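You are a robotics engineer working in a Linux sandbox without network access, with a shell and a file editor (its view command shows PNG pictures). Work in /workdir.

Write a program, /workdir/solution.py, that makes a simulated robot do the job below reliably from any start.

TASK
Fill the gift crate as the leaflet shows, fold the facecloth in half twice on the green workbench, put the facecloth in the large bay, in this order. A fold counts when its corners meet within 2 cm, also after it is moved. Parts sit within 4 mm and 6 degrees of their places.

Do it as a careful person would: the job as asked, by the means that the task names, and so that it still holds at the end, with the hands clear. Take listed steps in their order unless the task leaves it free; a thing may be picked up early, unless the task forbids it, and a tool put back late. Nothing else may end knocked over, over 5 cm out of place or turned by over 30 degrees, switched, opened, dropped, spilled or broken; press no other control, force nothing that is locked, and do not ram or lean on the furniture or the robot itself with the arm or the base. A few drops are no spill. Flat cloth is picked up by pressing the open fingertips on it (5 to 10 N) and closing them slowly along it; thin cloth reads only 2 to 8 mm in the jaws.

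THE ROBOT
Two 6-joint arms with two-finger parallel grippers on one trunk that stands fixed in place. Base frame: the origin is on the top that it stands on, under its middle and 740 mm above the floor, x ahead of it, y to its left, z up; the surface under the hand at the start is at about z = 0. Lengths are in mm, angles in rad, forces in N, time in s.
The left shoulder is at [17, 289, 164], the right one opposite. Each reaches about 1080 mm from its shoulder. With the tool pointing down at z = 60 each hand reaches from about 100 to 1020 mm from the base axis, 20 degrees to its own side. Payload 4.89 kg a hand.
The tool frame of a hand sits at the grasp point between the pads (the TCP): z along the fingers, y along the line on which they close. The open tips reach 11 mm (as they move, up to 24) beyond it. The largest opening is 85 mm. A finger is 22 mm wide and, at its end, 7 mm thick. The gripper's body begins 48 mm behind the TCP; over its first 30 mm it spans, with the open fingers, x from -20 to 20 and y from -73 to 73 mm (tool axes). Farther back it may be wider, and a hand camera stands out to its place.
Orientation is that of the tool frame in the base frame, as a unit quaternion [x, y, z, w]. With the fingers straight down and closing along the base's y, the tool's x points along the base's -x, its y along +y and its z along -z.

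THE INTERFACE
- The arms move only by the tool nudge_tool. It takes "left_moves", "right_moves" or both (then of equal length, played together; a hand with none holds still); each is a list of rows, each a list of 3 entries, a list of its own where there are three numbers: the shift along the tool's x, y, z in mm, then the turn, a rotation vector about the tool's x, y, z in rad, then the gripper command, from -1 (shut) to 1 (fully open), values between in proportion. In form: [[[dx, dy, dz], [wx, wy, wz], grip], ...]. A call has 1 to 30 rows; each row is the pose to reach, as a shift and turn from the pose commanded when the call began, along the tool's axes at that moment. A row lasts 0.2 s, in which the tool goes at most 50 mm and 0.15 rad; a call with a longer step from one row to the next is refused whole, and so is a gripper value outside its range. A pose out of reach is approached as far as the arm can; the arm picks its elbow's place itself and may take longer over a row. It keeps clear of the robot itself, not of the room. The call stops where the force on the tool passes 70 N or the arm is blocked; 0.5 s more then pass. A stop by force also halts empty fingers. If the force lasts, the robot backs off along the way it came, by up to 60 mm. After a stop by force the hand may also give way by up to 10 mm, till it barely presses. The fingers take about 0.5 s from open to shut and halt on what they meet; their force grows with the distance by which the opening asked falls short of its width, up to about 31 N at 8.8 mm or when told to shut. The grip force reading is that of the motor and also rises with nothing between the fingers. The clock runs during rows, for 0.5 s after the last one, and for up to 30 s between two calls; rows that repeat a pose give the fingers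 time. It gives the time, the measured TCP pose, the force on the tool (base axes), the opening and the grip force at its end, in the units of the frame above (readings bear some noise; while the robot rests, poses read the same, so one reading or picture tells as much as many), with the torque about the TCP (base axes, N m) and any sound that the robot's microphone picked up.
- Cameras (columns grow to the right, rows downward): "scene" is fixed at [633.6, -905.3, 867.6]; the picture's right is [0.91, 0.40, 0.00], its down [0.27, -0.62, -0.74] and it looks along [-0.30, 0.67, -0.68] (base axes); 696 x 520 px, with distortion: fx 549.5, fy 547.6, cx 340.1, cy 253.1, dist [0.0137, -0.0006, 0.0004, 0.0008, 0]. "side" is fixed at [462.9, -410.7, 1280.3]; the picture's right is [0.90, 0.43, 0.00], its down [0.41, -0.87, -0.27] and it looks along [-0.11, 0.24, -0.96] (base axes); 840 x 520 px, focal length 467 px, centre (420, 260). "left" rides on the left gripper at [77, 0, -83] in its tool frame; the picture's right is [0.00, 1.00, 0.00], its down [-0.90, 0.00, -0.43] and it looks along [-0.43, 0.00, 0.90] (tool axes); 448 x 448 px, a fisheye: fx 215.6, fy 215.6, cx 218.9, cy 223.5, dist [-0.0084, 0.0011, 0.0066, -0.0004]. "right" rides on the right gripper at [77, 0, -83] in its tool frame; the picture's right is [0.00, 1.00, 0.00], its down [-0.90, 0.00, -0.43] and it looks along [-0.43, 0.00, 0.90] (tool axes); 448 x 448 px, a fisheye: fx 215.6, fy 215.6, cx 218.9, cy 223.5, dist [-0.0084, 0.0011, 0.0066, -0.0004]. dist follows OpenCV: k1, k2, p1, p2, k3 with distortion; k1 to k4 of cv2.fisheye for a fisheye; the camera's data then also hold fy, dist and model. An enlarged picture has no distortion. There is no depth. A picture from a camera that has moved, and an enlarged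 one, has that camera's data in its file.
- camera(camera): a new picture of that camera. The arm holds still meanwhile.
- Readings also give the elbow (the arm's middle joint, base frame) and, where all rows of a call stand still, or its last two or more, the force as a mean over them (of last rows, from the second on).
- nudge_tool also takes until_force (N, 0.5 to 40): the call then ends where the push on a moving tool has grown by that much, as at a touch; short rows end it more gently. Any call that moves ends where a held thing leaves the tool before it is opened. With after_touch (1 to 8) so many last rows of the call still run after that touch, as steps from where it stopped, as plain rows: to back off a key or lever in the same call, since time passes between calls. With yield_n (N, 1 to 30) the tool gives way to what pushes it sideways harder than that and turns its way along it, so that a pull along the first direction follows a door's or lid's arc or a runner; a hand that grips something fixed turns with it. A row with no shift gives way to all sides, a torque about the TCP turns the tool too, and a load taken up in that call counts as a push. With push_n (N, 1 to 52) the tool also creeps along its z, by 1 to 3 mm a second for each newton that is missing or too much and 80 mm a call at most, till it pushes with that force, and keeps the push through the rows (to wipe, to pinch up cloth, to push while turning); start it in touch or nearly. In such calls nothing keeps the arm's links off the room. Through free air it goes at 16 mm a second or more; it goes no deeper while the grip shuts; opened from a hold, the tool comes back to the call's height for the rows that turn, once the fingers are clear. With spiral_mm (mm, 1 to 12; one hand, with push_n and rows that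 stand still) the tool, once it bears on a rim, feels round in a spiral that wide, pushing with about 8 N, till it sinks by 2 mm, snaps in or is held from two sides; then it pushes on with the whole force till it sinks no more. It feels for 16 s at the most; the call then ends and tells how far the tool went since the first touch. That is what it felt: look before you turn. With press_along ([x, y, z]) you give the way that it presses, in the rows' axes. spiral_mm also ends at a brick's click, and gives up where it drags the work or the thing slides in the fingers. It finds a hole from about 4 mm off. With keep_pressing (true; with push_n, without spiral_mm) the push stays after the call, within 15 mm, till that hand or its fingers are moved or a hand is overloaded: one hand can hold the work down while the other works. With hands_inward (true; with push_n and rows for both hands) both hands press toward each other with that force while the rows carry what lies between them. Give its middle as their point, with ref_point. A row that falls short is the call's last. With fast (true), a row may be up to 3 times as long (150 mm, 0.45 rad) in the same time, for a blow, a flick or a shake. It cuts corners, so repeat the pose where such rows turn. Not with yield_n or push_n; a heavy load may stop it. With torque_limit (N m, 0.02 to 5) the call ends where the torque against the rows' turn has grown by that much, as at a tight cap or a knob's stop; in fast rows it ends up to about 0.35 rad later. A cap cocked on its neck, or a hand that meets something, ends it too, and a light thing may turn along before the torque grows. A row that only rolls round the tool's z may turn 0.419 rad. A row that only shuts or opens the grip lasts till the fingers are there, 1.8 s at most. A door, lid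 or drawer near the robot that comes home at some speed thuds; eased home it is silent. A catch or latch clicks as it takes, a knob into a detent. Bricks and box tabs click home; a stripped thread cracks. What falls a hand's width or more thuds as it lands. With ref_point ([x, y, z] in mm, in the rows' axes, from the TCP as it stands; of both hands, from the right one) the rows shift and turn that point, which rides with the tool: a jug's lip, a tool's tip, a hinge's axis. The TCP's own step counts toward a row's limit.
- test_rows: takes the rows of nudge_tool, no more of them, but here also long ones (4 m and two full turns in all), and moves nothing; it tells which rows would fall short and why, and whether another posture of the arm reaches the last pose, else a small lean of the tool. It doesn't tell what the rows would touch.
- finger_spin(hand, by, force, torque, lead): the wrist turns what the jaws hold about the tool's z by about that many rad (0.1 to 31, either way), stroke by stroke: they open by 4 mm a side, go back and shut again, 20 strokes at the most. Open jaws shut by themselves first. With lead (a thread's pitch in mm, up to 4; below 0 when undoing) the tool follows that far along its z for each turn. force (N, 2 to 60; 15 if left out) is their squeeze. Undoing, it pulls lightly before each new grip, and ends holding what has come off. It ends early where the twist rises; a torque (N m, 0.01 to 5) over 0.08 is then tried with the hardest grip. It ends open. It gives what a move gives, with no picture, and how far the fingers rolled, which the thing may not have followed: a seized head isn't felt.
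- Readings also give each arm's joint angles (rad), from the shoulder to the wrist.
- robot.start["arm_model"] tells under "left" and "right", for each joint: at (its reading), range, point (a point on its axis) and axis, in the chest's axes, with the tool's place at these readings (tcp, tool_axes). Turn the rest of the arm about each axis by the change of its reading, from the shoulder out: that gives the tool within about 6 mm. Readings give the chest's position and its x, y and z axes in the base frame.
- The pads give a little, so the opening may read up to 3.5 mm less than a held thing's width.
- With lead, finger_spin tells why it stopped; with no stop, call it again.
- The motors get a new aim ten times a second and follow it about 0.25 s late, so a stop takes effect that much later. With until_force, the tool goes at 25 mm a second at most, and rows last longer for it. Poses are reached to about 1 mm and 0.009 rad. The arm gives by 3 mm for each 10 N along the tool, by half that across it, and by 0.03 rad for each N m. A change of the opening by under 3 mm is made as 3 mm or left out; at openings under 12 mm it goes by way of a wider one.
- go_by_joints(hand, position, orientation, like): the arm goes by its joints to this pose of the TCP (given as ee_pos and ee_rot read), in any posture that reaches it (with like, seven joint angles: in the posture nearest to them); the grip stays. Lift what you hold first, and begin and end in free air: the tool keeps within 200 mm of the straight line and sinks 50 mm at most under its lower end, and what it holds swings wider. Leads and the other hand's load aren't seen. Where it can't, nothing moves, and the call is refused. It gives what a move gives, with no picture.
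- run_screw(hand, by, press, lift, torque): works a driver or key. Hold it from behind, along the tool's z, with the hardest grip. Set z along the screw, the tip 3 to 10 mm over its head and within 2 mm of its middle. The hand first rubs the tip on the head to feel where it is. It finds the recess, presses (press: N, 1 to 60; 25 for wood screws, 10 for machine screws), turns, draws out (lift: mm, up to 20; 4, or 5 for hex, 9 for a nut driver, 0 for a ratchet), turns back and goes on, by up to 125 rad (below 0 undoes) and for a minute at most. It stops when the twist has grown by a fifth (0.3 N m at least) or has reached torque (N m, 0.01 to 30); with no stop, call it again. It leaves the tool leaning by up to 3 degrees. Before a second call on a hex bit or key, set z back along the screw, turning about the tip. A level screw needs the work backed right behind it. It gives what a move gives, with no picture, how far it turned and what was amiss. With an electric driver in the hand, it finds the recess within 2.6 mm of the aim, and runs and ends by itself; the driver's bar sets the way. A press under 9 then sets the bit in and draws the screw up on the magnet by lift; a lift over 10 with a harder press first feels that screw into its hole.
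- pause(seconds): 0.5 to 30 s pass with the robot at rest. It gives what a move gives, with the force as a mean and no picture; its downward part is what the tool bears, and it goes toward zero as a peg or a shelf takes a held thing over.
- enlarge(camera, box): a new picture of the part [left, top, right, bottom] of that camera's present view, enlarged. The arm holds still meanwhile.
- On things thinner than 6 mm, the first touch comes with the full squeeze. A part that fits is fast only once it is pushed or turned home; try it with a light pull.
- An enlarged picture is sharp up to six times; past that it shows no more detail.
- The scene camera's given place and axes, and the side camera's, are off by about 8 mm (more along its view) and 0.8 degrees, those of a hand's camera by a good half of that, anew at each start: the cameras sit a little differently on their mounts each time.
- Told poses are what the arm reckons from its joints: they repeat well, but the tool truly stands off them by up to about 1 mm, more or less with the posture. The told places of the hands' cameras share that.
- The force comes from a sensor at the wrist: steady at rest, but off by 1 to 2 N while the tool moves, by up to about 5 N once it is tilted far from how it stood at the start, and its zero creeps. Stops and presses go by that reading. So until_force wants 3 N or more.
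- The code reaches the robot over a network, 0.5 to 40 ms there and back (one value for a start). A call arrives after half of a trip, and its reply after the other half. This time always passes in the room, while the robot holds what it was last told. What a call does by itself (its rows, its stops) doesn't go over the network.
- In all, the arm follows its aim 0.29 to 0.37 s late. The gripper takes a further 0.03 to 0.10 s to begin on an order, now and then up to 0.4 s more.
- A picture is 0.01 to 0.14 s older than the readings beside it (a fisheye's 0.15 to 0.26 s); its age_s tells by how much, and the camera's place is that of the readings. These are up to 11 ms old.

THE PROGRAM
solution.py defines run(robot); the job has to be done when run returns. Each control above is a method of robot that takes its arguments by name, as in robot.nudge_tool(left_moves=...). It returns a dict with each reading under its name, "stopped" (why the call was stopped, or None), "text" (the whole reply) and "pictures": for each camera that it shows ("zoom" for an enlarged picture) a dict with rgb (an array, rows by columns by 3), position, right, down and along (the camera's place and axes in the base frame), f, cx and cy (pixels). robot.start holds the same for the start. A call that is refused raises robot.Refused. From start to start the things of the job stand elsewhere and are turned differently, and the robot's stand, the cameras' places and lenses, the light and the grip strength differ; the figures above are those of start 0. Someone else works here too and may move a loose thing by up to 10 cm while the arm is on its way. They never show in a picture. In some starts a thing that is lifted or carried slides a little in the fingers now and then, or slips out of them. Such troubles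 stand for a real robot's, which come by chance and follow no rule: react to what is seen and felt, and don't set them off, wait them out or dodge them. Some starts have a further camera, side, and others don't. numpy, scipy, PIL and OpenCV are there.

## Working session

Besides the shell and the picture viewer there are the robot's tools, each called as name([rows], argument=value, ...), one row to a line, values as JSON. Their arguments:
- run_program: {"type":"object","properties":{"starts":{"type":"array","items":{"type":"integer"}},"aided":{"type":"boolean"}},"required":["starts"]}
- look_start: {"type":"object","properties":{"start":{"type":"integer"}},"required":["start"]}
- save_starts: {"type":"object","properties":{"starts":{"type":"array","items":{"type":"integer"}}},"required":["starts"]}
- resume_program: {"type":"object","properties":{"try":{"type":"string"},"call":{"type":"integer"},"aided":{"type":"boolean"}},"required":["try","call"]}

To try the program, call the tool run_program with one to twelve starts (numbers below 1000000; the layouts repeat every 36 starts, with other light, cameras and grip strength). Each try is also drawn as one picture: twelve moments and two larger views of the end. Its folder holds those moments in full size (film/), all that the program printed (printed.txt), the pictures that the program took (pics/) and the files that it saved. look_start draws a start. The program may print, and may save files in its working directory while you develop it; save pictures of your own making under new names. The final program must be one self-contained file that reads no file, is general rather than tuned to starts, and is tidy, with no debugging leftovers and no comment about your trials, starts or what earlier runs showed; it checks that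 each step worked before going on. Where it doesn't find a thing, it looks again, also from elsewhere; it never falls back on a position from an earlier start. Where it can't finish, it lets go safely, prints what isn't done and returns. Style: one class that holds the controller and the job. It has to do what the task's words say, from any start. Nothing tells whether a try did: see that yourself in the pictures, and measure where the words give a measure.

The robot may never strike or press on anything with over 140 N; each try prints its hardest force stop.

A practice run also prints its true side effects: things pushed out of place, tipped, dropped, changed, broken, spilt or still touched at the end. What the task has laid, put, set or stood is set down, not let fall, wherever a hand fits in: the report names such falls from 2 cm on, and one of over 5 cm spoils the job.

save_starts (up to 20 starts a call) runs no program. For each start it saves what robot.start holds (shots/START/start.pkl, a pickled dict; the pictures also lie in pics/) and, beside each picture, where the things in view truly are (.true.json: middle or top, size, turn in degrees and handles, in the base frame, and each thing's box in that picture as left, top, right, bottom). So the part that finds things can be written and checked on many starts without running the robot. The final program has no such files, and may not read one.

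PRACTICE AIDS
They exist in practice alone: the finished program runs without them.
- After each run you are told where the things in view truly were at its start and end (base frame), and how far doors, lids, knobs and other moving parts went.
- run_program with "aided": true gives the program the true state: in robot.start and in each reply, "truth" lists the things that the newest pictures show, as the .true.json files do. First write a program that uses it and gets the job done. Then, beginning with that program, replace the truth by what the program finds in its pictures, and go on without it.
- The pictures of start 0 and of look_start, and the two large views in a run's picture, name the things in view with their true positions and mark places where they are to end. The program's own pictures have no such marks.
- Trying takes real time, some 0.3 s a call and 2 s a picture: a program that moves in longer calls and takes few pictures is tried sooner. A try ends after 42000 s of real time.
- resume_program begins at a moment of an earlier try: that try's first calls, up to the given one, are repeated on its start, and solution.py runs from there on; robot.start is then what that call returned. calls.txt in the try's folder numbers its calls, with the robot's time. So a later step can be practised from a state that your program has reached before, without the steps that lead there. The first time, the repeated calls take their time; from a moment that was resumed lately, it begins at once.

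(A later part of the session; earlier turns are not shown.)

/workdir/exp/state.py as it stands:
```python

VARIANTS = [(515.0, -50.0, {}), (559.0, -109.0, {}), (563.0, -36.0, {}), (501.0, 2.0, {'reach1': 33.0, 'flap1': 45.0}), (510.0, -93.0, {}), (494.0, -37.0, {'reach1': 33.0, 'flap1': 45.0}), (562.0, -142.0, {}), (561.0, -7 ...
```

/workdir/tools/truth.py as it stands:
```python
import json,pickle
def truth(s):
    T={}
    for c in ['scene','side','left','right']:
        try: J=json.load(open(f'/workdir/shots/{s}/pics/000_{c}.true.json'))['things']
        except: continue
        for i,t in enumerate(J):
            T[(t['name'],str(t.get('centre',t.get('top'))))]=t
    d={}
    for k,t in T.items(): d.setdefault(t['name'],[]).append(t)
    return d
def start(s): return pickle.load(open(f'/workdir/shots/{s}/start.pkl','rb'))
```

```bash
cd /workdir; cat parts/30_scene.py parts/20_camera.py
```

```text
    # ------------------------------------------------------------------ knowing the scene

    def surface(self, kind):
        """Points all over a thing, in its own frame."""
        def grid(*spans):
            return np.array(list(itertools.product(*spans)))

        if kind == "crate":
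            points = grid(np.linspace(-1.0, 1.0, 43), np.linspace(-1.0, 1.0, 44), (10.0, 25.0, CRATE_RIM)) * [*CRATE_HALF[:2], 1.0]
            return points[np.any(np.abs(points[:, :2]) > np.array(CRATE_HALF[:2]) - 7.0, axis=1)]
        if kind == "leaflet":
            return np.array([[x, y, z] for x, z in np.linspace(*LEAFLET_FACE, 21) for y in np.linspace(-LEAFLET_HALF, LEAFLET_HALF, 29)])
        if kind in DIVIDERS:
            length, thickness, height = DIVIDERS[kind]
            return grid(np.linspace(-length, length, int(length / 3)), (-thickness, thickness), np.linspace(-height, height, 5))
        radius, shoulder, neck, cap_radius, height = BOTTLES[kind]
        levels = np.linspace(0.0, height, 14)
        return self.rings(zip(levels - height / 2, np.interp(levels, (shoulder, neck), (radius, cap_radius))))[::2]

    def note(self, name, thing):
        """Remember where a thing is, or with None that it is there no more."""
        if thing is None:
            self.things.pop(name, None)
            self.obstacles.pop(name, None)
            return
        self.things[name] = thing
        self.obstacles[name] = self.placed(thing, self.surface(thing["kind"]))
        if name == "crate":
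            for step in self.seated:
                self.obstacles[step] = self.placed(self.goal(step), self.surface(step[0]))

    def goal(self, step, lift=0.0):
        """A part at its place in the crate, or so much above it."""
        kind, x, y, yaw = step
        half_height = DIVIDERS[kind][2] if kind in DIVIDERS else BOTTLES[kind][4] / 2
        crate = self.things["crate"]
        return self.thing(kind, self.placed(crate, [x, y, CRATE_FLOOR + half_height + lift]), crate["axes"] @ self.turn(UP * yaw))

    @staticmethod
    def patch(middle, half_x, half_y):
        return np.array([[x, y, 0.0] for x in (-half_x, 0.0, half_x) for y in (-half_y, 0.0, half_y)]) + middle

    def levelled(self, thing):
        """A crate or leaflet set flat on the bench."""
        return dict(thing, place=thing["place"] * [1.0, 1.0, 0.0], axes=self.turn(UP * self.bearing(thing["axes"][:, 0])))

    def rim(self):
        return self.placed(self.things["crate"], self.patch(UP * CRATE_RIM, *CRATE_HALF[:2]))

    def widen_bench(self, view):
        """Add what a view shows of the green top to the known outline of the bench."""
        green = cv2.morphologyEx((self.shade(view, "bench") > 0.5).astype(np.uint8), cv2.MORPH_OPEN, np.ones((5, 5)))
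        for contour in sorted(cv2.findContours(green, cv2.RETR_EXTERNAL, cv2.CHAIN_APPROX_SIMPLE)[0], key=cv2.contourArea)[-1:]:
            points = self.on_level(view, contour[:, 0], 0.0)[:, :2]
            points = np.r_[self.bench, points[np.abs(points).max(axis=1) < 900.0]].astype(np.float32)
            self.bench = cv2.convexHull(points)[:, 0]

    def bench_room(self, points):
        """How far the outermost of these points lies inside the edge of the bench."""
        return min(cv2.pointPolygonTest(self.bench, point[:2], True) for point in np.atleast_2d(points).tolist())

    def overview(self):
        """Find crate and leaflet from high above, from one place after another."""
        for hand, eye in (("left", (490.0, 120.0)), ("left", (600.0, -20.0)), ("right", (520.0, -250.0)), ("left", (450.0, 300.0))):
            pose = self.pose(hand)
            self.go(hand, self.at(pose, max(pose[2], 430.0), pose[5]))
            self.travel(hand, self.over(hand, eye, 540.0, 0.0, 0.3), gap=FULL_GAP)
            view = self.look(hand)
            self.balance(view)
            self.widen_bench(view)
            for name, find in (("crate", self.find_crate), ("leaflet", self.find_leaflet)):
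                if name not in self.things:
                    thing = find([view])
                    self.note(name, thing if thing["support"] > 0.45 else None)
            if "crate" in self.things and "leaflet" in self.things:
                return
        raise RuntimeError("the crate and the leaflet were not both found")

    def find_crate_again(self, hand):
        eyes = [self.things["crate"]["place"] + [30.0, y, 560.0] for y in (0.0, -80.0, 80.0)]
        for view in self.look_from(hand, eyes, self.rim(), 170.0):
            crate = self.find_crate([view])
            if crate["support"] > 0.45:
                self.note("crate", crate)
                return
        self.note("crate", None)
        self.overview()

    def calibrate(self, hand):
        """Find how a hand's camera truly sits, from views of the crate that all have to agree."""
        side = 1.0 if hand == "left" else -1.0
        for _ in range(3):
            views = []
            for x, y, z, yaw in ((-30.0, 150.0, 470.0, 0.2), (70.0, -110.0, 430.0, -1.4), (20.0, 0.0, 270.0, -2.9),
                                 (10.0, 30.0, 260.0, -1.5), (0.0, 0.0, 265.0, 0.1), (10.0, 40.0, 330.0, 1.2)):
                eyes = [self.things["crate"]["place"] + [x + out, side * y, z + rise] for rise in (0.0, 50.0) for out in (0.0, 50.0)]
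                views += self.look_from(hand, eyes, self.rim(), 25.0, [side * yaw, side * yaw * 0.8])
            self.mount[hand] = np.zeros(6)
            crate = self.fit(self.levelled(self.things["crate"]), views, 20.0, SLACK_LEVEL, calibrate=hand)
            if len(views) > 3 and min(self.fit(crate, [view], 1.5, SLACK_LEVEL)["support"] for view in views) > 0.5:
                self.note("crate", crate)
                return
            self.mount[hand] = np.zeros(6)
            self.find_crate_again(hand)
        raise RuntimeError(f"the {hand} camera could not be checked against the crate")

    def measure_leaflet(self, hand):
        for reach in (20.0, None):
            leaflet = self.things["leaflet"]
            eyes = [self.placed(leaflet, [x, y, 560.0]) for x in (260.0, 340.0) for y in (0.0, 100.0, -100.0)]
            views = self.look_from(hand, eyes, self.corners(leaflet), 25.0 if reach else 130.0)
            leaflet = self.fit(leaflet, views, reach, SLACK_COARSE) if reach or not views else self.find_leaflet(views)
            if leaflet["support"] > 0.5:
                self.note("leaflet", self.levelled(self.fit(self.levelled(leaflet), views, 12.0, SLACK_LEVEL)))
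                return

    def survey(self, everywhere=False):
        """Find the parts that are still loose: on the right of the crate, or all over the bench."""
        crate = self.things["crate"]["place"]
        right = self.patch([470.0, crate[1] - 330.0, 20.0], 290.0, 230.0)
        stations = [("right", right, (360.0, -60.0)), ("right", right, (610.0, 70.0)), ("right", right, (560.0, -130.0))]
        if everywhere:
            middle = self.patch([500.0, crate[1], 20.0], 260.0, 260.0)
            stations += [("right", right, (420.0, 90.0)), ("right", middle, (460.0, -100.0)), ("left", middle, (620.0, 30.0)),
                         ("left", middle, (450.0, 130.0))]
        views = []
        for hand, points, (x, y) in stations:
            eyes = [[x + out, points[4, 1] + y - aside, z] for z in (540.0, 480.0) for aside in (0.0, 80.0) for out in (0.0, -60.0)]
            views += self.look_from(hand, eyes, points, 20.0)
        for view in views:
            self.widen_bench(view)
        for name in self.loose():
            self.note(name, None)
        wanted = [step[0] for step in STEPS if step not in self.seated]
        found = [self.find_bottle(kind, views) for kind in wanted if kind in BOTTLES]
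        if any(kind in DIVIDERS for kind in wanted):
            found += [thing for thing in self.find_dividers(views)
                      if not any(self.inside(self.goal(step), thing["place"], 8.0) for step in self.seated)]
        for number, thing in enumerate(found):
            if thing and thing["kind"] in wanted:
                wanted.remove(thing["kind"])
                self.note(f"{thing['kind']} {number}", self.settled(thing, views, 8.0))
        if wanted and not everywhere:
            self.survey(everywhere=True)

    def loose(self, kind=None):
        return [name for name, thing in self.things.items()
                if name not in ("crate", "leaflet") and kind in (None, thing["kind"])]

    # ------------------------------------------------------------------ cameras

    def lens_in_tool(self, hand):
        """The told place and axes of a hand's camera in its tool frame."""
        place, axes = self.tool(hand)
        view = self.as_view(self.start["pictures"][hand], hand)
        return axes.T @ (view["place"] - place), axes.T @ view["axes"]

    @staticmethod
    def as_view(picture, camera):
        axes = Rotation.from_matrix(np.array([picture["right"], picture["down"], picture["along"]]).T).as_matrix()
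        return {"rgb": np.asarray(picture["rgb"]), "camera": camera, "axes": axes,
                "place": np.array(picture["position"], float), "model": picture.get("model"),
                "f": np.array([picture["f"], picture.get("fy", picture["f"])]),
                "middle": np.array([picture["cx"], picture["cy"]]) - 0.5, "dist": picture.get("dist")}

    def eye(self, view):
        """Place and axes of a view's camera, with what is known of its mount's error."""
        mount = self.mount.get(view["camera"], np.zeros(6))
        return view["place"] + view["axes"] @ mount[:3], view["axes"] @ self.turn(mount[3:])

    def project(self, view, points):
        """Pixels of points; those behind the camera come to lie far outside the picture."""
        place, axes = self.eye(view)
        local = (np.asarray(points, float) - place) @ axes
        depth = np.maximum(local[..., 2:], 1e-3)
        flat = local[..., :2] / depth
        if view["model"] == "fisheye":
            radius = np.maximum(np.linalg.norm(flat, axis=-1, keepdims=True), 1e-9)
            angle = np.arctan(radius)
            flat = flat / radius * angle * np.polyval([*view["dist"][::-1], 1.0], angle**2)
        return np.clip(view["middle"] + view["f"] * flat, -1e4, 1e4)

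    def rays(self, view, pixels):
        flat = (np.asarray(pixels, float) - view["middle"]) / view["f"]
        if view["model"] == "fisheye":
            radius = np.maximum(np.linalg.norm(flat, axis=-1, keepdims=True), 1e-9)
            angle = radius / np.polyval([*view["dist"][::-1], 1.0], radius**2)
            flat = flat / radius * np.tan(np.minimum(angle, 1.5))
        return np.concatenate([flat, np.ones_like(flat[..., :1])], axis=-1) @ self.eye(view)[1].T

    def on_level(self, view, pixels, z):
        """Where the rays of these pixels meet the level z."""
        place, rays = self.eye(view)[0], self.rays(view, pixels)
        return place + rays * ((z - place[2]) / np.minimum(rays[..., 2:], -1e-3))

    @staticmethod
    def sample(image, pixels, outside=0.0):
        """Bilinear values of an image at any array of pixels."""
        flat = np.asarray(pixels, np.float32).reshape(-1, 2)
        padded = np.zeros((-(-len(flat) // 1024) * 1024, 2), np.float32)
        padded[:len(flat)] = flat
        values = cv2.remap(image, padded.reshape(-1, 1024, 2), None, cv2.INTER_LINEAR, borderValue=(outside,) * 4)
        return values.reshape((-1,) + image.shape[2:])[:len(flat)].reshape(np.shape(pixels)[:-1] + image.shape[2:])

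    def look(self, hand, points=None, margin=0.0):
        """A picture of a hand's camera: the whole view, or enlarged to these points and a margin round them."""
        if points is None:
            view = self.as_view(self.call("camera", camera=hand)["pictures"][hand], hand)
        else:
            view = self.as_view(self.call("enlarge", camera=hand, box=self.box_round(hand, points, margin))
                                ["pictures"]["zoom"], hand)
        view["tool"], view["gap"] = self.tool(hand), self.opening(hand)
        return view

    def lens_view(self, hand, place, axes):
        """What is known of a hand camera's view, were the tool to stand there."""
        return dict(self.as_view(self.start["pictures"][hand], hand), place=place + axes @ self.lens[hand][0],
                    axes=axes @ self.lens[hand][1], tool=(place, axes), gap=self.gap[hand])

    def box_round(self, hand, points, margin):
        lens = self.lens_view(hand, *self.tool(hand))
        place, axes = self.eye(lens)
        around = np.atleast_2d(points)[:, None, :] + margin * np.r_[np.eye(3), -np.eye(3)]
        local = (around.reshape(-1, 3) - place) @ axes
        flat = local[:, :2] / np.maximum(local[:, 2:], 1.0)
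        half = np.clip(np.ptp(flat, axis=0).max() / 2, 0.14, 1.1)
        middle = np.clip((flat.min(axis=0) + flat.max(axis=0)) / 2, half - [1.3, 1.5], [1.3, 1.5] - half)
        corners = np.array([[*(middle + half * np.array(signs)), 1.0] for signs in itertools.product((-1, 1), repeat=2)])
        pixels = self.project(lens, place + corners @ axes.T)
        box = [pixels[:2, 0].max(), pixels[::2, 1].max(), pixels[2:, 0].min(), pixels[1::2, 1].min()]
        return [int(np.clip(round(value), 0, lens["rgb"].shape[0])) for value in box]

    def over(self, hand, point, height, yaw=0.0, pitch=0.0):
        """The pose with the camera this high over a point; a pitch turns the camera towards straight down."""
        pose = self.at(point, height, yaw, self.lean_to(-self.heading(yaw), pitch))
        return self.shifted(pose, -self.axes(pose) @ self.lens[hand][0])

    def vantage(self, hand, eyes, points, yaws=None, beside=()):
        """A pose with the camera at one of the eyes that sees the points and keeps clear, also of these poses of the other arm."""
        points, best = np.atleast_2d(points), (-np.inf, None)
        for rank, eye in enumerate(np.asarray(eyes, float)):
            sight = self.unit(points.mean(axis=0) - eye)
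            lean = self.lean_to(sight, np.arccos(-sight[2])) if yaws is None else (0.0, 0.0)
            for yaw in np.arange(0.0, 2 * np.pi, np.pi / 4) if yaws is None else yaws:
                pose = self.at(eye, None, yaw, lean)
                pose = self.unwound(hand, self.shifted(pose, -self.axes(pose) @ self.lens[hand][0]))
                room = self.clearance(hand, pose)
                if room > 5.0:
                    room = min([room] + [self.arms_apart({hand: pose, self.other(hand): other}) - 20.0 for other in beside])
                    seen = self.visible(self.lens_view(hand, pose[:3], self.axes(pose)), points).mean()
                    merit = min(room, 35.0) + 80.0 * seen - 2.0 * abs(pose[5] - self.pose(hand)[5]) - abs(self.twist(hand, pose)) - 3.0 * rank
                    if room > 5.0 and merit > best[0]:
                        best = (merit, pose)
        return best[1]

    def look_from(self, hand, eyes, points, margin, yaws=None):
        """An enlarged view of points from one of the eyes, as a list: empty if the hand can't get to any."""
        pose = self.vantage(hand, eyes, points, yaws)
        if pose is None:
            return []
        try:
            self.travel(hand, pose, gap=FULL_GAP)
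        except RuntimeError:
            return []
        return [self.look(hand, points, margin)]
```

```bash
cd /workdir; cat parts/35_parts.py
```

```text
    # ------------------------------------------------------------------ taking parts

    def grips(self, thing):
        """The ways to hold a part: place and axes of the tool in the part's frame, its width there, a merit."""
        kind, (x, y, z), ways = thing["kind"], np.eye(3), []
        if kind in DIVIDERS:
            length, thickness, height = DIVIDERS[kind]
            for sign in (1.0, -1.0):
                for along in (0.0, 50.0, -50.0, 92.0, -92.0) if kind == "long" else (0.0,):
                    ways.append((along * x + sign * (height - 22.0) * z, -sign * z, y, 2 * thickness, -abs(along) / 4))
                if kind == "long":
                    ways += [(along * x + sign * (thickness + 0.4) * y, -sign * y, x, 11.0, -15.0) for along in (75.0, -75.0)]
                else:
                    ways.append((-sign * (thickness - 0.7) * y, -sign * y, x, 2 * length, -15.0))
                    ways.append((sign * (length - 20.0) * x, -sign * x, y, 2 * thickness, -15.0))
        else:
            radius, _, neck, cap_radius, height = BOTTLES[kind]
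            for angle in np.arange(0.0, np.pi, np.pi / 8):
                across, tips = self.heading(angle), (height / 2 - min(height - neck - 0.5, 17.0)) * z
                ways += [(tips, -self.turn(swing * across) @ z, across, 2 * cap_radius, -20.0 * abs(swing)) for swing in (0.0, 0.4, -0.4)]
                ways.append(((18.0 - height / 2) * z, z, self.heading(angle), 2 * radius, -15.0))
            down = self.unit(-thing["axes"][2] * [1.0, 1.0, 0.0] + [1e-6, 0.0, 0.0])
            for foot, swing in itertools.product((0.25, 0.15, 0.4), (0.0, 0.3, -0.3)):
                way = self.turn(swing * z) @ down
                ways.append(((foot - 0.5) * height * z + 8.0 * way, way, np.cross(z, way), 2 * radius,
                             -15.0 - 20.0 * abs(foot - 0.25) - 10.0 * abs(swing)))
        return [{"place": tips - self.tip_reach(width) * way, "axes": np.c_[np.cross(sign * across, way), sign * across, way],
                 "width": width, "merit": merit} for tips, way, across, width, merit in ways for sign in (1.0, -1.0)]

    def grip_pose(self, hand, thing, grip):
        return self.pose_of(hand, self.placed(thing, grip["place"]), thing["axes"] @ grip["axes"])

    def backed(self, pose, distance):
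        return self.shifted(pose, -distance * self.axes(pose)[:, 2])

    def plan_pick(self, name, hands=HANDS[::-1]):
        """The best hand, grip and opening for a loose part, and how much room they leave."""
        thing, best = self.things[name], {"room": -1000.0, "merit": -np.inf}
        for hand, grip in itertools.product(hands, self.grips(thing)):
            pose = self.grip_pose(hand, thing, grip)
            ease = (grip["merit"] - 10.0 * np.linalg.norm(pose[3:5]) - 1.5 * abs(self.twist(hand, pose))
                    - np.linalg.norm(pose[:3] - self.base(hand)) / 50.0
                    - 8.0 * sum(np.abs((pose - other) * [1, 1, 1, 100, 100, 50]).max() < 25.0 for other in self.tried))
            if np.linalg.norm(pose[3:5]) > 0.75 or ease + 43.0 < best["merit"]:
                continue
            for spare in (24.0, 12.0):
                room = min(self.clearance(hand, self.backed(pose, back), grip["width"] + spare, (name,)) for back in (0.0, 40.0, 85.0))
                merit = ease + 3.0 * min(room, 8.0) + 0.3 * min(room, 30.0) + 0.4 * spare
                if merit > best["merit"]:
                    best = dict(grip, hand=hand, pose=pose, gap=grip["width"] + spare, room=room, merit=merit)
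                if room > 8.0 or room < -100.0:
                    break
        return best

    def pick(self, kind):
        """Look closely at a loose part of this kind, take it and lift it. Gives the hand that holds it."""
        if not self.loose(kind):
            self.survey()
        if not self.loose(kind):
            raise RuntimeError(f"the {NAMES[kind]} was not found")
        name = max(self.loose(kind), key=lambda name: self.plan_pick(name)["merit"])
        self.make_room([name])
        plan, thing = self.plan_pick(name), self.things[name]
        if plan["room"] < -2.0:
            self.note(name, None)
            raise RuntimeError(f"there is no room to take the {NAMES[kind]}")
        hand = plan["hand"]
        pose = plan["pose"]
        self.tried.append(pose)
        level = 310.0 if kind == "long" else 250.0
        eyes = [np.r_[thing["place"][:2], level + rise] for rise in (0.0, 60.0)]
        views = self.look_from(hand, eyes, self.corners(thing), 35.0, [pose[5], pose[5] + 1.57, pose[5] - 1.57])
        for last in (False, True):
            if last:
                self.travel(hand, self.backed(self.grip_pose(hand, thing, plan), 85.0), gap=plan["gap"])
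                views.append(self.look(hand, self.corners(thing), 30.0))
            if views:
                thing = self.settled(thing, views, 8.0 if last else 12.0)
                if self.fit(thing, views[-1:], 4.0, SLACK_NEAR)["support"] < 0.45:
                    self.note(name, None)
                    self.survey()
                    raise RuntimeError(f"the {NAMES[kind]} is no longer where it was seen")
                self.note(name, thing)
        pose = self.grip_pose(hand, thing, plan)
        self.take(hand, thing, plan, pose)
        self.note(name, None)
        self.go(hand, self.shifted(self.pose(hand), UP * 25.0), step=8.0)
        self.go(hand, self.shifted(self.pose(hand), UP * 85.0), step=25.0)
        self.check_hold(hand)
        return hand

    def take(self, hand, thing, grip, pose):
        """Close in on a thing and shut the fingers on it."""
        self.go(hand, self.backed(pose, grip.get("depth", 34.0)), step=25.0)
        if self.corners(thing)[:, 2].max() < 35.0 and thing["kind"] in DIVIDERS:
            self.move(hand, self.backed(pose, -8.0), step=2.5, until_force=4.0)
            self.back_off(hand, 0.5)
            missed = np.linalg.norm(self.pose(hand)[:3] - pose[:3]) > 6.0
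        else:
            missed = not self.move(hand, pose, step=5.0, until_force=5.0) and np.linalg.norm(self.pose(hand)[:3] - pose[:3]) > 5.0
        if missed:
            raise RuntimeError(f"the fingers met something on their way to the {NAMES[thing['kind']]}")
        self.set_gap(hand, max(grip["width"] - 4.0, 0.0), rows=3)
        self.set_gap(hand, 0.0)
        if not grip["width"] - 4.5 < self.opening(hand) < grip["width"] + 3.0 or self.opening(hand) < 1.0:
            self.set_gap(hand, grip["gap"])
            raise RuntimeError(f"the fingers did not get the {NAMES[thing['kind']]}")
        place, axes = self.tool(hand)
        squared = self.turn(np.cross(axes.T @ thing["axes"] @ grip["axes"][:, 1], [0.0, 1.0, 0.0])) @ axes.T @ thing["axes"]
        pinch = (self.placed(thing, grip["place"]) - place) @ axes * [1.0, 0.0, 1.0]
        self.held[hand] = dict(self.thing(thing["kind"], pinch - squared @ grip["place"], squared), width=self.opening(hand))

    def back_off(self, hand, distance):
        """From a touch, back along the tool till it presses no more, and that much farther."""
        pressing = max(-np.dot(self.now[hand + "_force"], self.tool(hand)[1][:, 2]), 0.0)
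        self.move(hand, self.backed(self.pose(hand), distance + min(0.03 * pressing, 1.0)))

    def check_hold(self, hand):
        held = self.held[hand]
        if self.opening(hand) < max(held["width"] - 8.0, min(0.4 * held["width"], 1.2)):
            self.held[hand] = None
            raise RuntimeError(f"the {NAMES[held['kind']]} slipped out of the fingers")

    def carried(self, hand, pose=None):
        """The held thing in the base frame, with the tool where it is or at a pose."""
        place, axes = self.tool(hand) if pose is None else (pose[:3], self.axes(pose))
        held = self.held[hand]
        return dict(held, place=place + axes @ held["place"], axes=axes @ held["axes"])

    def note_carried(self, hand, thing):
        place, axes = self.tool(hand)
        self.held[hand].update(place=(thing["place"] - place) @ axes, axes=axes.T @ thing["axes"])

    def holding_pose(self, hand, place, axes):
        """The pose of the tool that brings its held thing to this place and these axes."""
        tool_axes = axes @ self.held[hand]["axes"].T
        return self.pose_of(hand, place - tool_axes @ self.held[hand]["place"], tool_axes)

    def let_go(self, hand, spare=14.0, back=70.0):
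        self.gap[hand] = max(self.opening(hand) - 2.0, 0.0)
        self.set_gap(hand, min(self.opening(hand) + spare, FULL_GAP), rows=3)
        self.held[hand] = None
        self.go(hand, self.backed(self.pose(hand), back), step=18.0)

    # ------------------------------------------------------------------ turning a part upright

    def plan_hand_over(self, giver):
        """Poses of both hands at which the other one can take the held part by its top."""
        taker, held, best = self.other(giver), self.held[giver], {"merit": -np.inf}
        grips = [grip for grip in self.grips(held) if grip["merit"] == 0.0]
        across = held["axes"].T[:, 1]
        if held["kind"] in BOTTLES:
            grips = sorted(grips, key=lambda grip: -abs(grip["axes"][:, 1] @ across))[:2]
        middle = self.things["crate"]["place"][1]
        leans = [(0.0, 0.0)] + [self.lean_to(self.heading(way), angle) for angle in (0.5, 0.8, 1.2, 1.57) for way in np.arange(8) * np.pi / 4]
        for grip, lean, yaw, x in itertools.product(grips, leans, np.arange(8) * np.pi / 4, (560.0, 480.0)):
            taking = self.unwound(taker, self.at([x, middle - 40.0, 300.0], None, yaw, lean))
            axes = self.axes(taking) @ grip["axes"].T
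            giving = self.holding_pose(giver, taking[:3] - axes @ grip["place"], axes)
            ease = -sum(8.0 * (pose[3:5] @ pose[3:5]) + 2.0 * abs(self.twist(hand, pose))
                        for hand, pose in ((giver, giving), (taker, taking)))
            if ease + 40.0 < best["merit"]:
                continue
            room = min(self.clearance(giver, giving), self.clearance(taker, taking), self.clearance(taker, self.backed(taking, 90.0)))
            if room > 15.0:
                room = min(room, self.arms_apart({giver: giving, taker: taking}, 40.0, fingers=False))
                if room > 5.0 and min(room, 40.0) + ease > best["merit"]:
                    best = dict(grip, merit=min(room, 40.0) + ease, giving=giving, gap=grip["width"] + 30.0)
        return best

    def hand_over(self, giver):
        """Pass a part that was taken lying to the other hand, which takes it by its top."""
        taker, plan = self.other(giver), self.plan_hand_over(giver)
        if "giving" not in plan:
            raise RuntimeError("the hands cannot reach each other")
        self.park(taker)
        self.travel(giver, plan["giving"])
        self.check_hold(giver)
        self.travel(taker, self.backed(self.grip_pose(taker, self.carried(giver), plan), 110.0), gap=plan["gap"])
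        self.fit_carried(giver, [self.look(hand, self.corners(self.carried(giver)), 25.0) for hand in HANDS])
        thing = self.carried(giver)
        self.take(taker, thing, plan, self.grip_pose(taker, thing, plan))
        self.let_go(giver, 20.0, 90.0)
        self.check_hold(taker)
        self.park(giver)
        return taker

    # ------------------------------------------------------------------ seating parts

    def seating_pose(self, hand, step, way, lift=0.0):
        """The pose that holds the part at its place, or so much above it, in one of its alike ways round."""
        goal, held = self.goal(step, lift), self.held[hand]
        if step[0] in BOTTLES:
            across = self.bearing(held["axes"][1])
            axes = goal["axes"] @ self.turn(UP * ((0.0, np.pi, 0.5, np.pi - 0.5)[way] - across))
        else:
            axes = goal["axes"] @ np.diag([(1, 1, 1), (-1, -1, 1), (1, -1, -1), (-1, 1, -1)][way])
        return self.holding_pose(hand, goal["place"], axes)

    def plan_seating(self, hand, step):
        """The best way round for the held part; None if this hold allows none."""
        best = (-np.inf, None)
        for way in range(4):
            pose = self.seating_pose(hand, step, way)
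            room = min(self.clearance(hand, self.shifted(pose, UP * lift), self.opening(hand) + 12.0, load=False) for lift in (0.0, 60.0, 120.0))
            merit = min(room, 6.0) - 2.0 * abs(self.twist(hand, pose)) - 3.0 * (way > 1)
            if room > 0.5 and np.linalg.norm(pose[3:5]) < 0.8 and merit > best[0]:
                best = (merit, way)
        return best[1]

    def post_watcher(self, hand, step, way):
        """Bring the other hand to where its camera sees the crate and the part over it from the side."""
        watcher, place = self.other(hand), self.goal(step, 30.0)["place"]
        side = 1.0 if watcher == "left" else -1.0
        eyes = [place + 290.0 * self.heading(side * angle) + UP * height for height in (220.0, 290.0) for angle in (0.9, 1.15, 0.65, 1.45)]
        beside = [self.seating_pose(hand, step, way, lift) for lift in (0.0, 70.0, 150.0)]
        pose = self.vantage(watcher, eyes, np.r_[self.rim(), [place + UP * 60.0] * 6], beside=beside)
        if pose is None:
            raise RuntimeError("there is no place to watch the crate from")
        if np.abs((self.pose(watcher) - pose) * [1, 1, 1, 100, 100, 100]).max() > 5.0:
            self.travel(watcher, pose, gap=FULL_GAP)

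    def aligned_views(self, hand, points):
        """Close views of both hands on these points, the other hand's made to agree with this one's on the crate."""
        lookers = (hand, self.other(hand))
        wide = [self.look(looker, self.rim(), 15.0) for looker in lookers]
        crates = [self.fit(self.things["crate"], [view], 10.0, SLACK_COARSE) for view in wide]
        if min(crate["support"] for crate in crates) < 0.5:
            crates[1] = self.find_crate(wide[1:])
            crates[0] = self.fit(crates[1], wide[:1], 10.0, SLACK_COARSE)
            if min(crate["support"] for crate in crates) < 0.4:
                self.go(hand, self.shifted(self.pose(hand), UP * 100.0))
                self.park(hand)
                self.find_crate_again(self.other(hand))
                raise RuntimeError("the crate is no longer where it was seen")
        self.note("crate", crates[0])
        views = [self.look(looker, points, 12.0 + np.ptp(points, axis=0).max() / 14) for looker in lookers]
        swing = crates[0]["axes"] @ crates[1]["axes"].T
        shift = crates[0]["place"] - swing @ crates[1]["place"]
        views[1].update(place=shift + swing @ views[1]["place"], axes=swing @ views[1]["axes"],
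                        tool=(shift + swing @ views[1]["tool"][0], swing @ views[1]["tool"][1]))
        return views

    def fit_carried(self, hand, views):
        """Find the held part in views. Between the pads it can only slide and swing."""
        thing, (place, axes) = self.carried(hand), self.tool(hand)
        slack = (8.0, 3.0, 8.0, 0.001, 0.2, 0.01 if thing["kind"] == "long" else 0.001)
        fits = [self.fit(thing, views, 6.0, slack, frame=axes)]
        if fits[0]["support"] < 0.7:
            for sag, swing in itertools.product((0.0, 9.0), (0.0, 0.15, -0.15, 0.35, -0.35)):
                swung = self.turn(swing * axes[:, 1])
                guess = dict(thing, place=place + swung @ (thing["place"] - place) - sag * UP, axes=swung @ thing["axes"])
                fits.append(self.fit(guess, views, 12.0, slack, frame=axes))
        thing = max(fits, key=lambda thing: thing["support"] + 0.05 * (thing is fits[0]))
        thing = self.fit(self.slid(thing, views), views, 3.0, slack, frame=axes)
        if thing["support"] > 0.3:
            self.note_carried(hand, thing)
        return thing["support"] > 0.3

    def measure_carried(self, hand):
        """See how the held part stands to the crate."""
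        self.check_hold(hand)
        if not self.fit_carried(hand, self.aligned_views(hand, self.corners(self.carried(hand)))):
            raise RuntimeError(f"the {NAMES[self.held[hand]['kind']]} cannot be made out in the fingers")

    def seat(self, hand, step, way):
        """Line the held part up over its place, lower it to the crate's floor and let go."""
        kind, low = step[0], CRATE_RIM - CRATE_FLOOR + 4.0
        self.post_watcher(hand, step, way)
        self.travel(hand, self.seating_pose(hand, step, way, 100.0 if kind in BOTTLES else 62.0))
        self.measure_carried(hand)
        for attempt in range(4):
            for _ in range(3):
                goal = self.seating_pose(hand, step, way, low)
                self.go(hand, self.at(goal, max(goal[2] + 3.0, self.pose(hand)[2] - 5.0), goal[5], goal[3:5]), goal, step=15.0)
                if kind in BOTTLES and not attempt:
                    break
                self.go_exactly(hand, goal)
                self.measure_carried(hand)
                goal = self.seating_pose(hand, step, way, low)
                if np.abs(self.corners(self.carried(hand, goal)) - self.corners(self.carried(hand))).max() < 2.0:
                    break
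            self.go_exactly(hand, goal)
            if self.lower(hand, step, way):
                break
            self.withdraw(hand, step, way)
        else:
            raise RuntimeError(f"the {NAMES[kind]} does not go into its place")
        self.let_go(hand, 12.0, 100.0)

    def lower(self, hand, step, way):
        """Lower the part, a divider feeling for its slots; True if it reaches the crate's floor."""
        floor, across = self.seating_pose(hand, step, way)[2], self.tool(hand)[1][:, 1]
        unloaded = across @ self.now[hand + "_torque"]

        def sink(level, force, step):
            pose = self.pose(hand)
            return self.move(hand, self.at(pose, level, pose[5], pose[3:5]), step=step, until_force=force)

        for radius in (1.5, 1.5, 2.0, 2.0, 2.5, None) if step[0] in DIVIDERS else ():
            free = sink(floor + SLOT_TOP - CRATE_FLOOR - 4.5, 3.5, 1.2)
            if free and abs(across @ self.now[hand + "_torque"] - unloaded) < 0.12:
                break
            if radius is None:
                return False
            self.rub(hand, radius, 0.0 if free else 1.2, radius / 100.0 * (step[0] == "long"))
        sink(floor - 5.0, 6.0, 2.5)
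        return self.pose(hand)[2] < floor + 2.5

    def rub(self, hand, radius, press, swing):
        """Press lightly and go round, then to and fro about the vertical: what finds its slot drops in and stays."""
        pose = self.shifted(self.pose(hand), -press * UP)
        path = [self.shifted(pose, radius * min(1.0, angle / 4.0 + 0.2) * self.heading(angle)) for angle in np.linspace(0.0, 10.0, 16)]
        path += [pose + [0.0, 0.0, 0.0, 0.0, 0.0, swing * np.sin(angle)] for angle in np.linspace(0.0, 2 * np.pi, 11 if swing else 1)]
        self.move(hand, *path, pose)

    def withdraw(self, hand, step, way):
        """Set a part level that has not gone home, so that it does not jam, and lift it out."""
        self.measure_carried(hand)
        levels = np.sort(self.corners(self.carried(hand))[:, 2])
        lift = levels[3] - CRATE_FLOOR if step[0] in DIVIDERS else 0.0
        level, pose = self.seating_pose(hand, step, way, lift), self.pose(hand)
        self.go(hand, self.at(pose, max(level[2], pose[2]), pose[5], level[3:5]), step=4.0)
        pose = self.pose(hand)
        self.go(hand, self.at(pose, self.seating_pose(hand, step, way, CRATE_RIM + 5.0)[2], pose[5], pose[3:5]), step=8.0)
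        self.measure_carried(hand)

    def in_place(self, hand, step):
        """Whether a part that has been let go is seen at its place."""
        goal = dict(self.goal(step), **{"hidden below": CRATE_RIM - 2.0})
        views = self.aligned_views(hand, self.corners(goal))
        goal.update(self.goal(step))
        thing = self.fit(goal, views, 5.0, SLACK_NEAR)
        top = UP * (goal["place"][2] - CRATE_FLOOR - self.things["crate"]["place"][2])
        return thing["support"] > 0.3 and np.abs(self.placed(thing, top) - self.placed(goal, top)).max() < 3.5

    def fill(self, step):
        """Get one part into its place."""
        self.tried = []
        for _ in range(6):
            try:
                hand = next((hand for hand in HANDS if self.held[hand]), None) or self.pick(step[0])
                if self.plan_seating(hand, step) is None:
                    hand = self.hand_over(hand)
                way = self.plan_seating(hand, step)
                if way is None:
                    raise RuntimeError(f"the {NAMES[step[0]]} cannot be held over its place")
                self.seat(hand, step, way)
                if not self.in_place(hand, step):
                    raise RuntimeError(f"the {NAMES[step[0]]} is not seen in its place")
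                self.seated.append(step)
                self.note("crate", self.things["crate"])
                return
            except RuntimeError as trouble:
                self.recover(trouble)
        raise RuntimeError(f"the {NAMES[step[0]]} is not in its place")

    def recover(self, trouble):
        """After a step that went wrong: see what the hands still hold, and lift them clear."""
        print("Trying again:", trouble)
        for hand in HANDS:
            try:
                if self.held[hand]:
                    self.check_hold(hand)
            except RuntimeError:
                pass
            pose = self.pose(hand)
            if pose[2] < 170.0:
                self.move(hand, self.backed(pose, 40.0), self.at(self.backed(pose, 40.0), 200.0, pose[5], pose[3:5]), step=20.0)

    # ------------------------------------------------------------------ the leaflet

    def make_room(self, names):
        """Slide the leaflet aside if it stands in the way of an arm that has to take these parts."""
        leaflet, cloud = self.things["leaflet"], self.obstacles["leaflet"]
        rooms = [self.plan_pick(name)["room"] for name in names]
        self.note("leaflet", None)
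        plans = [self.plan_pick(name) for name in names] if min(rooms, default=9.0) < 8.0 else []
        self.note("leaflet", leaflet)
        if not any(room < min(plan["room"], 8.0) - 2.0 for room, plan in zip(rooms, plans)):
            return
        arms = np.concatenate([self.arm_spheres(plan["hand"], self.backed(plan["pose"], back), plan["gap"])
                               for plan in plans if "pose" in plan for back in (0.0, 85.0)])
        for shift in sorted(itertools.product((0.0, -25.0, 25.0), np.arange(30.0, 200.0, 20.0), [0.0]), key=np.linalg.norm):
            if (cdist(arms[:, :3], cloud + shift) - arms[:, 3:]).min() > 14.0 and self.leaflet_fits(np.array(shift)):
                if self.slide_leaflet(np.array(shift)):
                    return

    def leaflet_fits(self, shift):
        """Whether the leaflet's foot meets nothing on its way."""
        leaflet = self.things["leaflet"]
        others = np.concatenate([cloud for name, cloud in self.obstacles.items() if name != "leaflet"])

        def apart(share):
            local = (others[others[:, 2] < 45.0] - leaflet["place"] - share * shift) @ leaflet["axes"]
            return (np.abs(local[:, :2]) - [LEAFLET_FACE[0][0], LEAFLET_HALF]).max(axis=1).min()

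        return min(apart(share) for share in (0.25, 0.5, 0.75, 1.0)) > min(apart(0.0) - 2.0, 10.0)

    def slide_leaflet(self, shift):
        """Take the leaflet by its top edge and slide it over the bench. False if neither hand can."""
        leaflet, best = self.things["leaflet"], (-np.inf, None)
        (front, foot), (back, top) = LEAFLET_FACE
        down = self.unit([front - back, 0.0, foot - top])
        normal = np.cross(down, [0.0, 1.0, 0.0])
        for hand, y, swing, sign in itertools.product(HANDS, np.arange(-180.0, 181.0, 45.0), (0.0, 0.5, -0.5), (1.0, -1.0)):
            way = self.turn(swing * normal) @ down
            grip = {"place": np.array([back, y, top]) + 24.0 * down - 24.0 * way, "axes": np.c_[np.cross(sign * normal, way), sign * normal, way]}
            pose = self.grip_pose(hand, leaflet, grip)
            rooms = [self.clearance(hand, self.backed(pose, distance), only_arm=True) for distance in (0.0, 80.0)]
            self.note("leaflet", dict(leaflet, place=leaflet["place"] + shift))
            rooms += [self.clearance(hand, self.backed(self.shifted(pose, shift), distance), only_arm=True) for distance in (0.0, 80.0)]
            self.note("leaflet", leaflet)
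            merit = (min(*rooms, 22.0) - abs(y) / 60.0 - 4.0 * abs(swing) - abs(self.twist(hand, pose))
                     - max(np.linalg.norm(pose[:3] - self.base(hand)) - 450.0, 0.0) / 50.0)
            if min(rooms) > 8.0 and merit > best[0]:
                best = (merit, (hand, pose))
        if best[1] is None:
            return False
        hand, pose = best[1]
        self.travel(hand, self.backed(pose, 80.0), gap=50.0)
        self.go(hand, pose, step=15.0)
        self.set_gap(hand, 0.0, rows=6)
        pose = self.pose(hand)
        self.move(hand, self.shifted(pose, UP * 1.5), self.shifted(pose, shift + UP * 1.5), self.shifted(pose, shift), step=10.0)
        self.note("leaflet", dict(leaflet, place=leaflet["place"] + self.pose(hand)[:3] * [1, 1, 0] - pose[:3] * [1, 1, 0]))
        self.set_gap(hand, 40.0, rows=3)
        self.go(hand, self.backed(self.pose(hand), 80.0), step=20.0)
        self.measure_leaflet(hand)
        return True
```

```bash
cd /workdir; cat tools/f1.py; python3 tools/f1.py 052; cat tools/sum.py; ls runs | tail -14
```

```text
# f1.py run : fold-1 details in the frame of the true lower hem (along near->far, out = beyond the hem)
import sys,re,json,glob,numpy as np
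def arrs(l): return [np.array(json.loads(x)) for x in re.findall(r'\[\[.*?\]\]',l)]
for run in sorted(glob.glob('/workdir/runs/%s*'%sys.argv[1]),key=lambda r:int(r.split('start')[1].split('_')[0])):
    L=open(run+'/log.txt').read().split('\n')
    for i1 in [i for i,l in enumerate(L) if l.startswith('STAGE strip')]:
        i0=max(i for i,l in enumerate(L[:i1]) if l.startswith('STAGE fold1')); seg=L[i0:i1]
        K=arrs(next(l for l in L[i1:] if l.startswith('CLOTH see')))[0].astype(float)
        k=max(range(4),key=lambda k:K[k,2]+K[(k+1)%4,2]-1000*(np.linalg.norm(K[k]-K[(k+1)%4])<200)); pairs=sorted([(k,(k-1)%4),((k+1)%4,(k+2)%4)],key=lambda p:K[p[1],0])
        B=K[[p[1] for p in pairs]]; al=(B[1]-B[0])*[1,1,0]; al/=np.linalg.norm(al); out=np.cross(al,[0,0,1]); f=lambda v:'(%d,%d)'%(round(v[:2]@al[:2]),round(v[:2]@out[:2]))
        R=[l for l in seg if l.startswith('REPORT ends')]; o=[run.split('start')[1]+':','n%d'%len(R)]
        for l in R[-2:]:
            x=json.loads('['+l[12:].replace('None','null').replace(']] [',']], [')+']'); o.append('meas '+' '.join(f(np.array(e)+d-b) if d else 'None' for e,d,b in zip(x[0],x[1],B)))
        leads=[l for l in seg if l.startswith('  lead')]; v=[json.loads(x) for x in re.findall(r'\[[^\[\]]*\]',leads[-2])]; gaps=re.findall(r'\] ([0-9.]+)',leads[-2])
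        o.append('| hand '+' '.join(f(np.array(h[:3])-b) for h,b in zip((v[0],v[2]),B))+' gap '+'/'.join(gaps)+' lean %.1f/%.1f'%tuple(np.hypot(*h[3:5]) for h in (v[0],v[2])))
        for l in seg:
            if l.startswith('CLOTH snap lead') or l.startswith('CLOTH snap open'): H=arrs(l)[0]; o.append(l.split()[2]+' '+' '.join(f(H[p[0]]-K[p[1]])+'z%d'%H[p[0],2] for p in pairs))
        o.append('| T '+' '.join(f(K[t]-K[b])+'z%d'%K[t,2] for t,b in pairs)); print(*o)
0: n3 meas (1,-5) (1,3) meas (0,-1) None | hand (16,-50) (-31,-43) gap 6.5/4.4 lean 0.1/0.0 lead (-11,-59)z25 (-9,-45)z11 open (-9,-65)z24 (-16,-56)z15 | T (-14,1)z8 (-18,13)z15
3: n3 meas (1,-3) (6,-6) meas (1,-2) (6,-6) | hand (12,-53) (-27,-56) gap 6.8/4.4 lean 0.0/0.0 lead (-7,-68)z15 (-9,-57)z15 open (-15,-68)z17 (-14,-71)z15 | T (-17,-50)z25 (-13,-51)z14
9: n3 meas (-2,-3) (0,-1) meas (1,-3) (0,0) | hand (12,-48) (-33,-45) gap 2.4/5.6 lean 0.0/0.0 lead (-3,-48)z27 (-10,-49)z15 open (-4,-34)z19 (-17,-37)z46 | T (-5,-31)z10 (-14,-7)z18
11: n3 meas (2,0) (1,-2) meas (2,-1) (2,-3) | hand (13,-51) (-31,-53) gap 4.4/6.0 lean 0.0/0.0 lead (-10,-57)z20 (-11,-55)z17 open (-6,-40)z40 (-44,-51)z59 | T (-11,-18)z14 (-15,4)z14
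12: n3 meas (0,1) (2,-2) meas (1,1) (3,-3) | hand (11,-44) (-30,-48) gap 6.0/5.6 lean 0.0/0.0 lead (-14,-50)z16 (-8,-62)z14 open (-5,-31)z40 (-25,-62)z28 | T (-10,-11)z13 (-9,1)z18
17: n3 meas (4,9) (11,-21) meas (4,10) (12,-21) | hand (12,-41) (-28,-67) gap 5.9/6.2 lean 0.0/0.0 lead (-7,-57)z12 (-8,-72)z15 open (-8,-71)z14 (-8,-65)z15 | T (-9,-62)z21 (-10,-72)z19
19: n3 meas (-1,-4) (-4,1) meas (-1,-1) (-3,2) | hand (11,-51) (-35,-48) gap 5.2/6.3 lean 0.0/0.0 lead (-13,-61)z17 (-13,-50)z20 open (-6,-42)z45 (-39,-48)z62 | T (-13,-10)z13 (-17,7)z10
22: n3 meas (-1,1) (-4,3) meas (1,2) (-2,4) | hand (12,-43) (-35,-41) gap 4.5/4.5 lean 0.0/0.0 lead (-12,-52)z14 (-15,-42)z19 open (-12,-34)z39 (-34,-55)z17 | T (-16,-13)z15 (-24,18)z12
26: n3 meas (3,-3) (-1,1) meas (2,-2) (1,2) | hand (14,-52) (-32,-50) gap 4.6/4.6 lean 0.0/0.0 lead (-11,-57)z20 (-10,-53)z16 open (-1,-41)z42 (-21,-63)z19 | T (-8,-15)z14 (-10,2)z14
29: n3 meas (1,1) (0,-1) meas (1,2) (0,-3) | hand (11,-44) (-34,-48) gap 4.2/6.1 lean 0.0/0.0 lead (-5,-44)z43 (-14,-49)z15 open (-7,-30)z38 (-34,-52)z50 | T (-12,-15)z8 (-21,7)z14
33: n3 meas (3,-8) (-1,3) meas (3,-1) (-2,0) | hand (14,-50) (-34,-50) gap 6.4/3.9 lean 0.0/0.0 lead (-7,-53)z17 (-12,-52)z15 open (0,-47)z43 (-31,-64)z18 | T (-11,-8)z9 (-22,10)z13
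# sum.py runprefix [v] : terse cloth summary; offsets (along toward tail, across toward left/hem) of B, C, D from A
import sys,re,json,glob,itertools,numpy as np
V=len(sys.argv)>2
for run in sorted(glob.glob('/workdir/runs/%s*'%sys.argv[1]),key=lambda r:int(r.split('start')[1].split('_')[0])):
    out=[run.split('start')[1]+':']; stage=None; a=0; L=open(run+'/log.txt').read().split('\n'); pairs=order=None; hang=[]
    for i,l in enumerate(L):
        if l.startswith('LINE'): a=float(l.split()[1])
        if l.startswith('PARAM'): out.append(re.sub(r"[{}' ]|\.0\b",'',l[6:]))
        if l.startswith('STAGE'): stage=l.split()[1]
        if l.startswith('RECT') and stage in (None,'spread','flat'): out.append(l.split()[-1])
        if l.startswith('PRINT') or 'Error' in l and not l.startswith(' ') or 'MOVED' in l or l.startswith('SOUND'): out.append('!'+l[:70])
        if l.startswith('END'): out.append('t'+l.split()[2])
        if not l.startswith('CLOTH'): continue
        K=np.array(json.loads(re.search(r'\[\[.*\]\]',l).group(0)),float); al=np.array([np.sin(a),-np.cos(a),0]); ac=-np.array([np.cos(a),np.sin(a),0])
        if l.startswith('CLOTH snap') and stage in ('fold2','away'): hang.append((stage,l.split()[2],K))
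        if l.startswith('CLOTH see') and stage in ('strip','packet','bay'):
            r=L[i+1] if L[i+1].startswith('RECT') else ''; sides=re.findall(r'\[[^\[\]]*\]',r)[-1:] ; sides=' '.join('%d'%x for x in json.loads(sides[0])) if sides else ''
            if stage=='strip':
                k=max(range(4),key=lambda k:K[k,2]+K[(k+1)%4,2]-1000*(np.linalg.norm(K[k]-K[(k+1)%4])<200)); pairs=[(k,(k-1)%4),((k+1)%4,(k+2)%4)]; pairs.sort(key=lambda p:K[p[0]]@ac)
                out.append('\n   T-B '+' '.join('(%d,%d)'%((K[t]-K[b])@al,(K[t]-K[b])@ac) for t,b in pairs)+' [%s]'%sides)
            else:
                if stage=='packet':
                    if pairs is None: o=np.argsort(K[:,2]); order=list(o)
                    else: lo,hi=sorted(pairs,key=lambda p:K[p[0],2]+K[p[1],2]); order=[lo[0],lo[1],hi[1],hi[0]]
                if order is None: order=list(np.argsort(K[:,2]))
                if stage=='packet':
                    top=[h[2] for h in hang if h[0]=='fold2' and h[2][:,2].min()>8]
                    out+=['| hang '+','.join('%d'%(H[order[0],2]-H[k,2]) for k in order[1:]) for H in top]
                D=K[order]-K[order[0]]
                out.append('| %s %s MAX %d [%s]'%(stage,' '.join('(%d,%d)'%(d@al,d@ac) for d in D[1:]),max(np.hypot(*(p-q)[:2]) for p,q in itertools.combinations(K,2)),sides))
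                if V: out+=['\n      %s %s z%s'%(t,' '.join('(%d,%d)'%(d@al,d@ac) for d in (H[order]-H[order[0]])[1:]),H[order,2].astype(int)) for st,t,H in hang]+['\n   ']
                hang=[]
    print(*out)
050_start17
051_start17
052_start0
052_start11
052_start12
052_start17
052_start19
052_start22
052_start26
052_start29
052_start3
052_start33
052_start8
052_start9
```

```bash
cd /workdir; sed -n '/STAGE fold1/,/STAGE strip/p' runs/052_start0/log.txt | cut -c1-260; cat tools/fake2.py; cat tools/var.py
```

```text
STAGE fold1
LINE -0.8
LEAN 0.0 0.15
REPORT ends [[450.54, 88.22, 0.0], [611.21, 332.54, 0.0]] [[0.62, 2.75, 0.0], [-0.38, 2.75, 0.0]]
CLOTH report v18 call 54 t 143.4 [[451,89,3],[615,335,4],[432,475,3],[324,205,3]] 0.79 23.0
  lead 55 [455.6, 121.1, 54.4, -0.13, 0.08, -2.16] [0.0, 1.1, -0.2] 50.0 [586.5, 322.3, 53.8, 0.01, 0.0, -2.15] [0.0, 0.1, -0.4] 50.3
 STOP 56  the force on the tool changed by as much as was a [455.3, 121.8, 25.1, -0.12, 0.08, -2.16] [-0.4, 0.3, 1.8]
 STOP 57  the force on the tool changed by as much as was a [587.3, 322.3, 24.1, 0.01, 0.01, -2.15] [-0.3, -0.4, 2.0]
  jaws 58 [566.5, 336.3, 27.9, 0.0, -0.0, -2.15] [1.6, -1.6, 6.8] 6.5 [435.7, 136.3, 27.7, -0.12, 0.08, -2.15] [1.2, -0.7, 7.8] 8.2
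CLOTH snap jaws v18 call 60 t 158.4 [[425,110,4],[585,354,12],[432,475,3],[324,205,3]] 0.67 23.0
  lead 61 [586.7, 318.8, 109.7, 0.0, 0.0, -2.15] [-1.3, -1.6, -0.3] 6.5 [451.6, 114.9, 110.3, -0.0, 0.01, -2.15] [0.5, 2.2, -0.7] 4.4
  lead 62 [288.9, 326.4, 332.8, -0.01, -0.0, -0.81] [2.9, -3.1, -0.7] 6.5 [460.1, 146.7, 330.5, 0.0, -0.0, -0.8] [-2.8, 2.9, -0.8] 4.4
  lead 63 [396.1, 432.2, 136.7, 0.0, 0.0, -0.8] [4.8, -4.7, 0.4] 6.5 [568.4, 249.9, 136.9, 0.12, -0.09, -0.79] [-4.3, 4.7, 0.0] 4.4
REPORT ends [[275.49, 348.49, 0.0], [484.51, 133.28, 0.0]] [[-0.38, 9.0, 0.0], [-5.0, 12.5, 0.0]]
CLOTH report v20 call 65 t 168.8 [[588,240,109],[384,457,118],[275,358,3],[480,147,9]] 0.53 133.0
  lead 66 [333.3, 398.9, 73.8, 0.0, 0.0, -0.8] [4.1, -4.8, -0.1] 6.5 [507.6, 219.2, 73.7, 0.01, -0.0, -0.8] [-4.2, 4.8, -0.3] 4.4
REPORT ends [[275.12, 357.49, 0.0], [479.51, 145.78, 0.0]] [[-3.5, -2.0, 0.0], None]
CLOTH report v22 call 68 t 173.2 [[525,207,46],[322,423,55],[272,356,3],[481,148,9]] 0.5 69.0
  lead 69 [317.4, 379.3, 39.6, 0.11, 0.1, -0.8] [3.1, -4.9, 3.4] 6.5 [488.8, 201.4, 38.5, -0.0, -0.0, -0.81] [-4.2, 4.7, 0.1] 4.4
CLOTH snap lead v22 call 71 t 175.6 [[506,188,11],[304,405,25],[272,355,3],[482,149,9]] 0.49 34.0
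CLOTH snap open v22 call 74 t 183.4 [[509,200,15],[310,408,24],[271,356,3],[482,150,9]] 0.5 25.0
  lead 75 [294.0, 364.5, 120.2, 0.0, 0.01, -0.81] [-0.4, 0.0, -0.1] 33.7 [472.0, 180.2, 122.7, -0.01, 0.0, -0.81] [-0.3, -0.1, -0.5] 34.3
STAGE strip
from fake import *
import itertools
s = int(sys.argv[1]); j = cloth_scene(s); j.robot = Fake(j); j.now = dict(j.robot.st); j.report = lambda *a: None
t0 = time.time(); j.lane = j.choose_lane(); j.strips = list(itertools.islice(j.strip_lines(), 3)); print(j.lane, j.strips, time.time() - t0)
j.see_ends = lambda h, e, *a: e; j.close_corner = lambda c, n, l: c[n]
heap = outl(j.ahead_of(j.moved_edge(j.lane, 0, 60, .3), 170, 150)); j.spread(heap); print('spread', time.time() - t0)
o = outl(j.ahead_of(j.lane, 296, 296)); lower = j.first_fold(j.free_hem(o)); print('f1', time.time() - t0)
e = j.edge(lower); line = j.second_fold(j.ahead_of(j.moved_edge(e, -5), 311, 143), lower); print('f2', time.time() - t0)
o = outl(j.ahead_of(line, 146, 146)); j.put_away(j.facing(o, j.heading(line[2] + np.pi / 2))); j.tug(o, -j.heading(line[2] + np.pi / 2)); print('away', j.now['time_s'], time.time() - t0)
# var.py "start:k=v,k=v" ...  -> exp/state.py
import sys; sys.path.insert(0,'/workdir/tools')
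from truth import truth
V=[]
for a in sys.argv[1:]:
    s,_,kv=a.partition(':'); c=truth(int(s)%36)['pine gift crate'][0]['centre']
    V.append((c[0],c[1],{k:float(v) for k,v in (x.split('=') for x in kv.split(',') if x)}))
open('/workdir/exp/state.py','w').write('\nVARIANTS = %r\n'%V)
```

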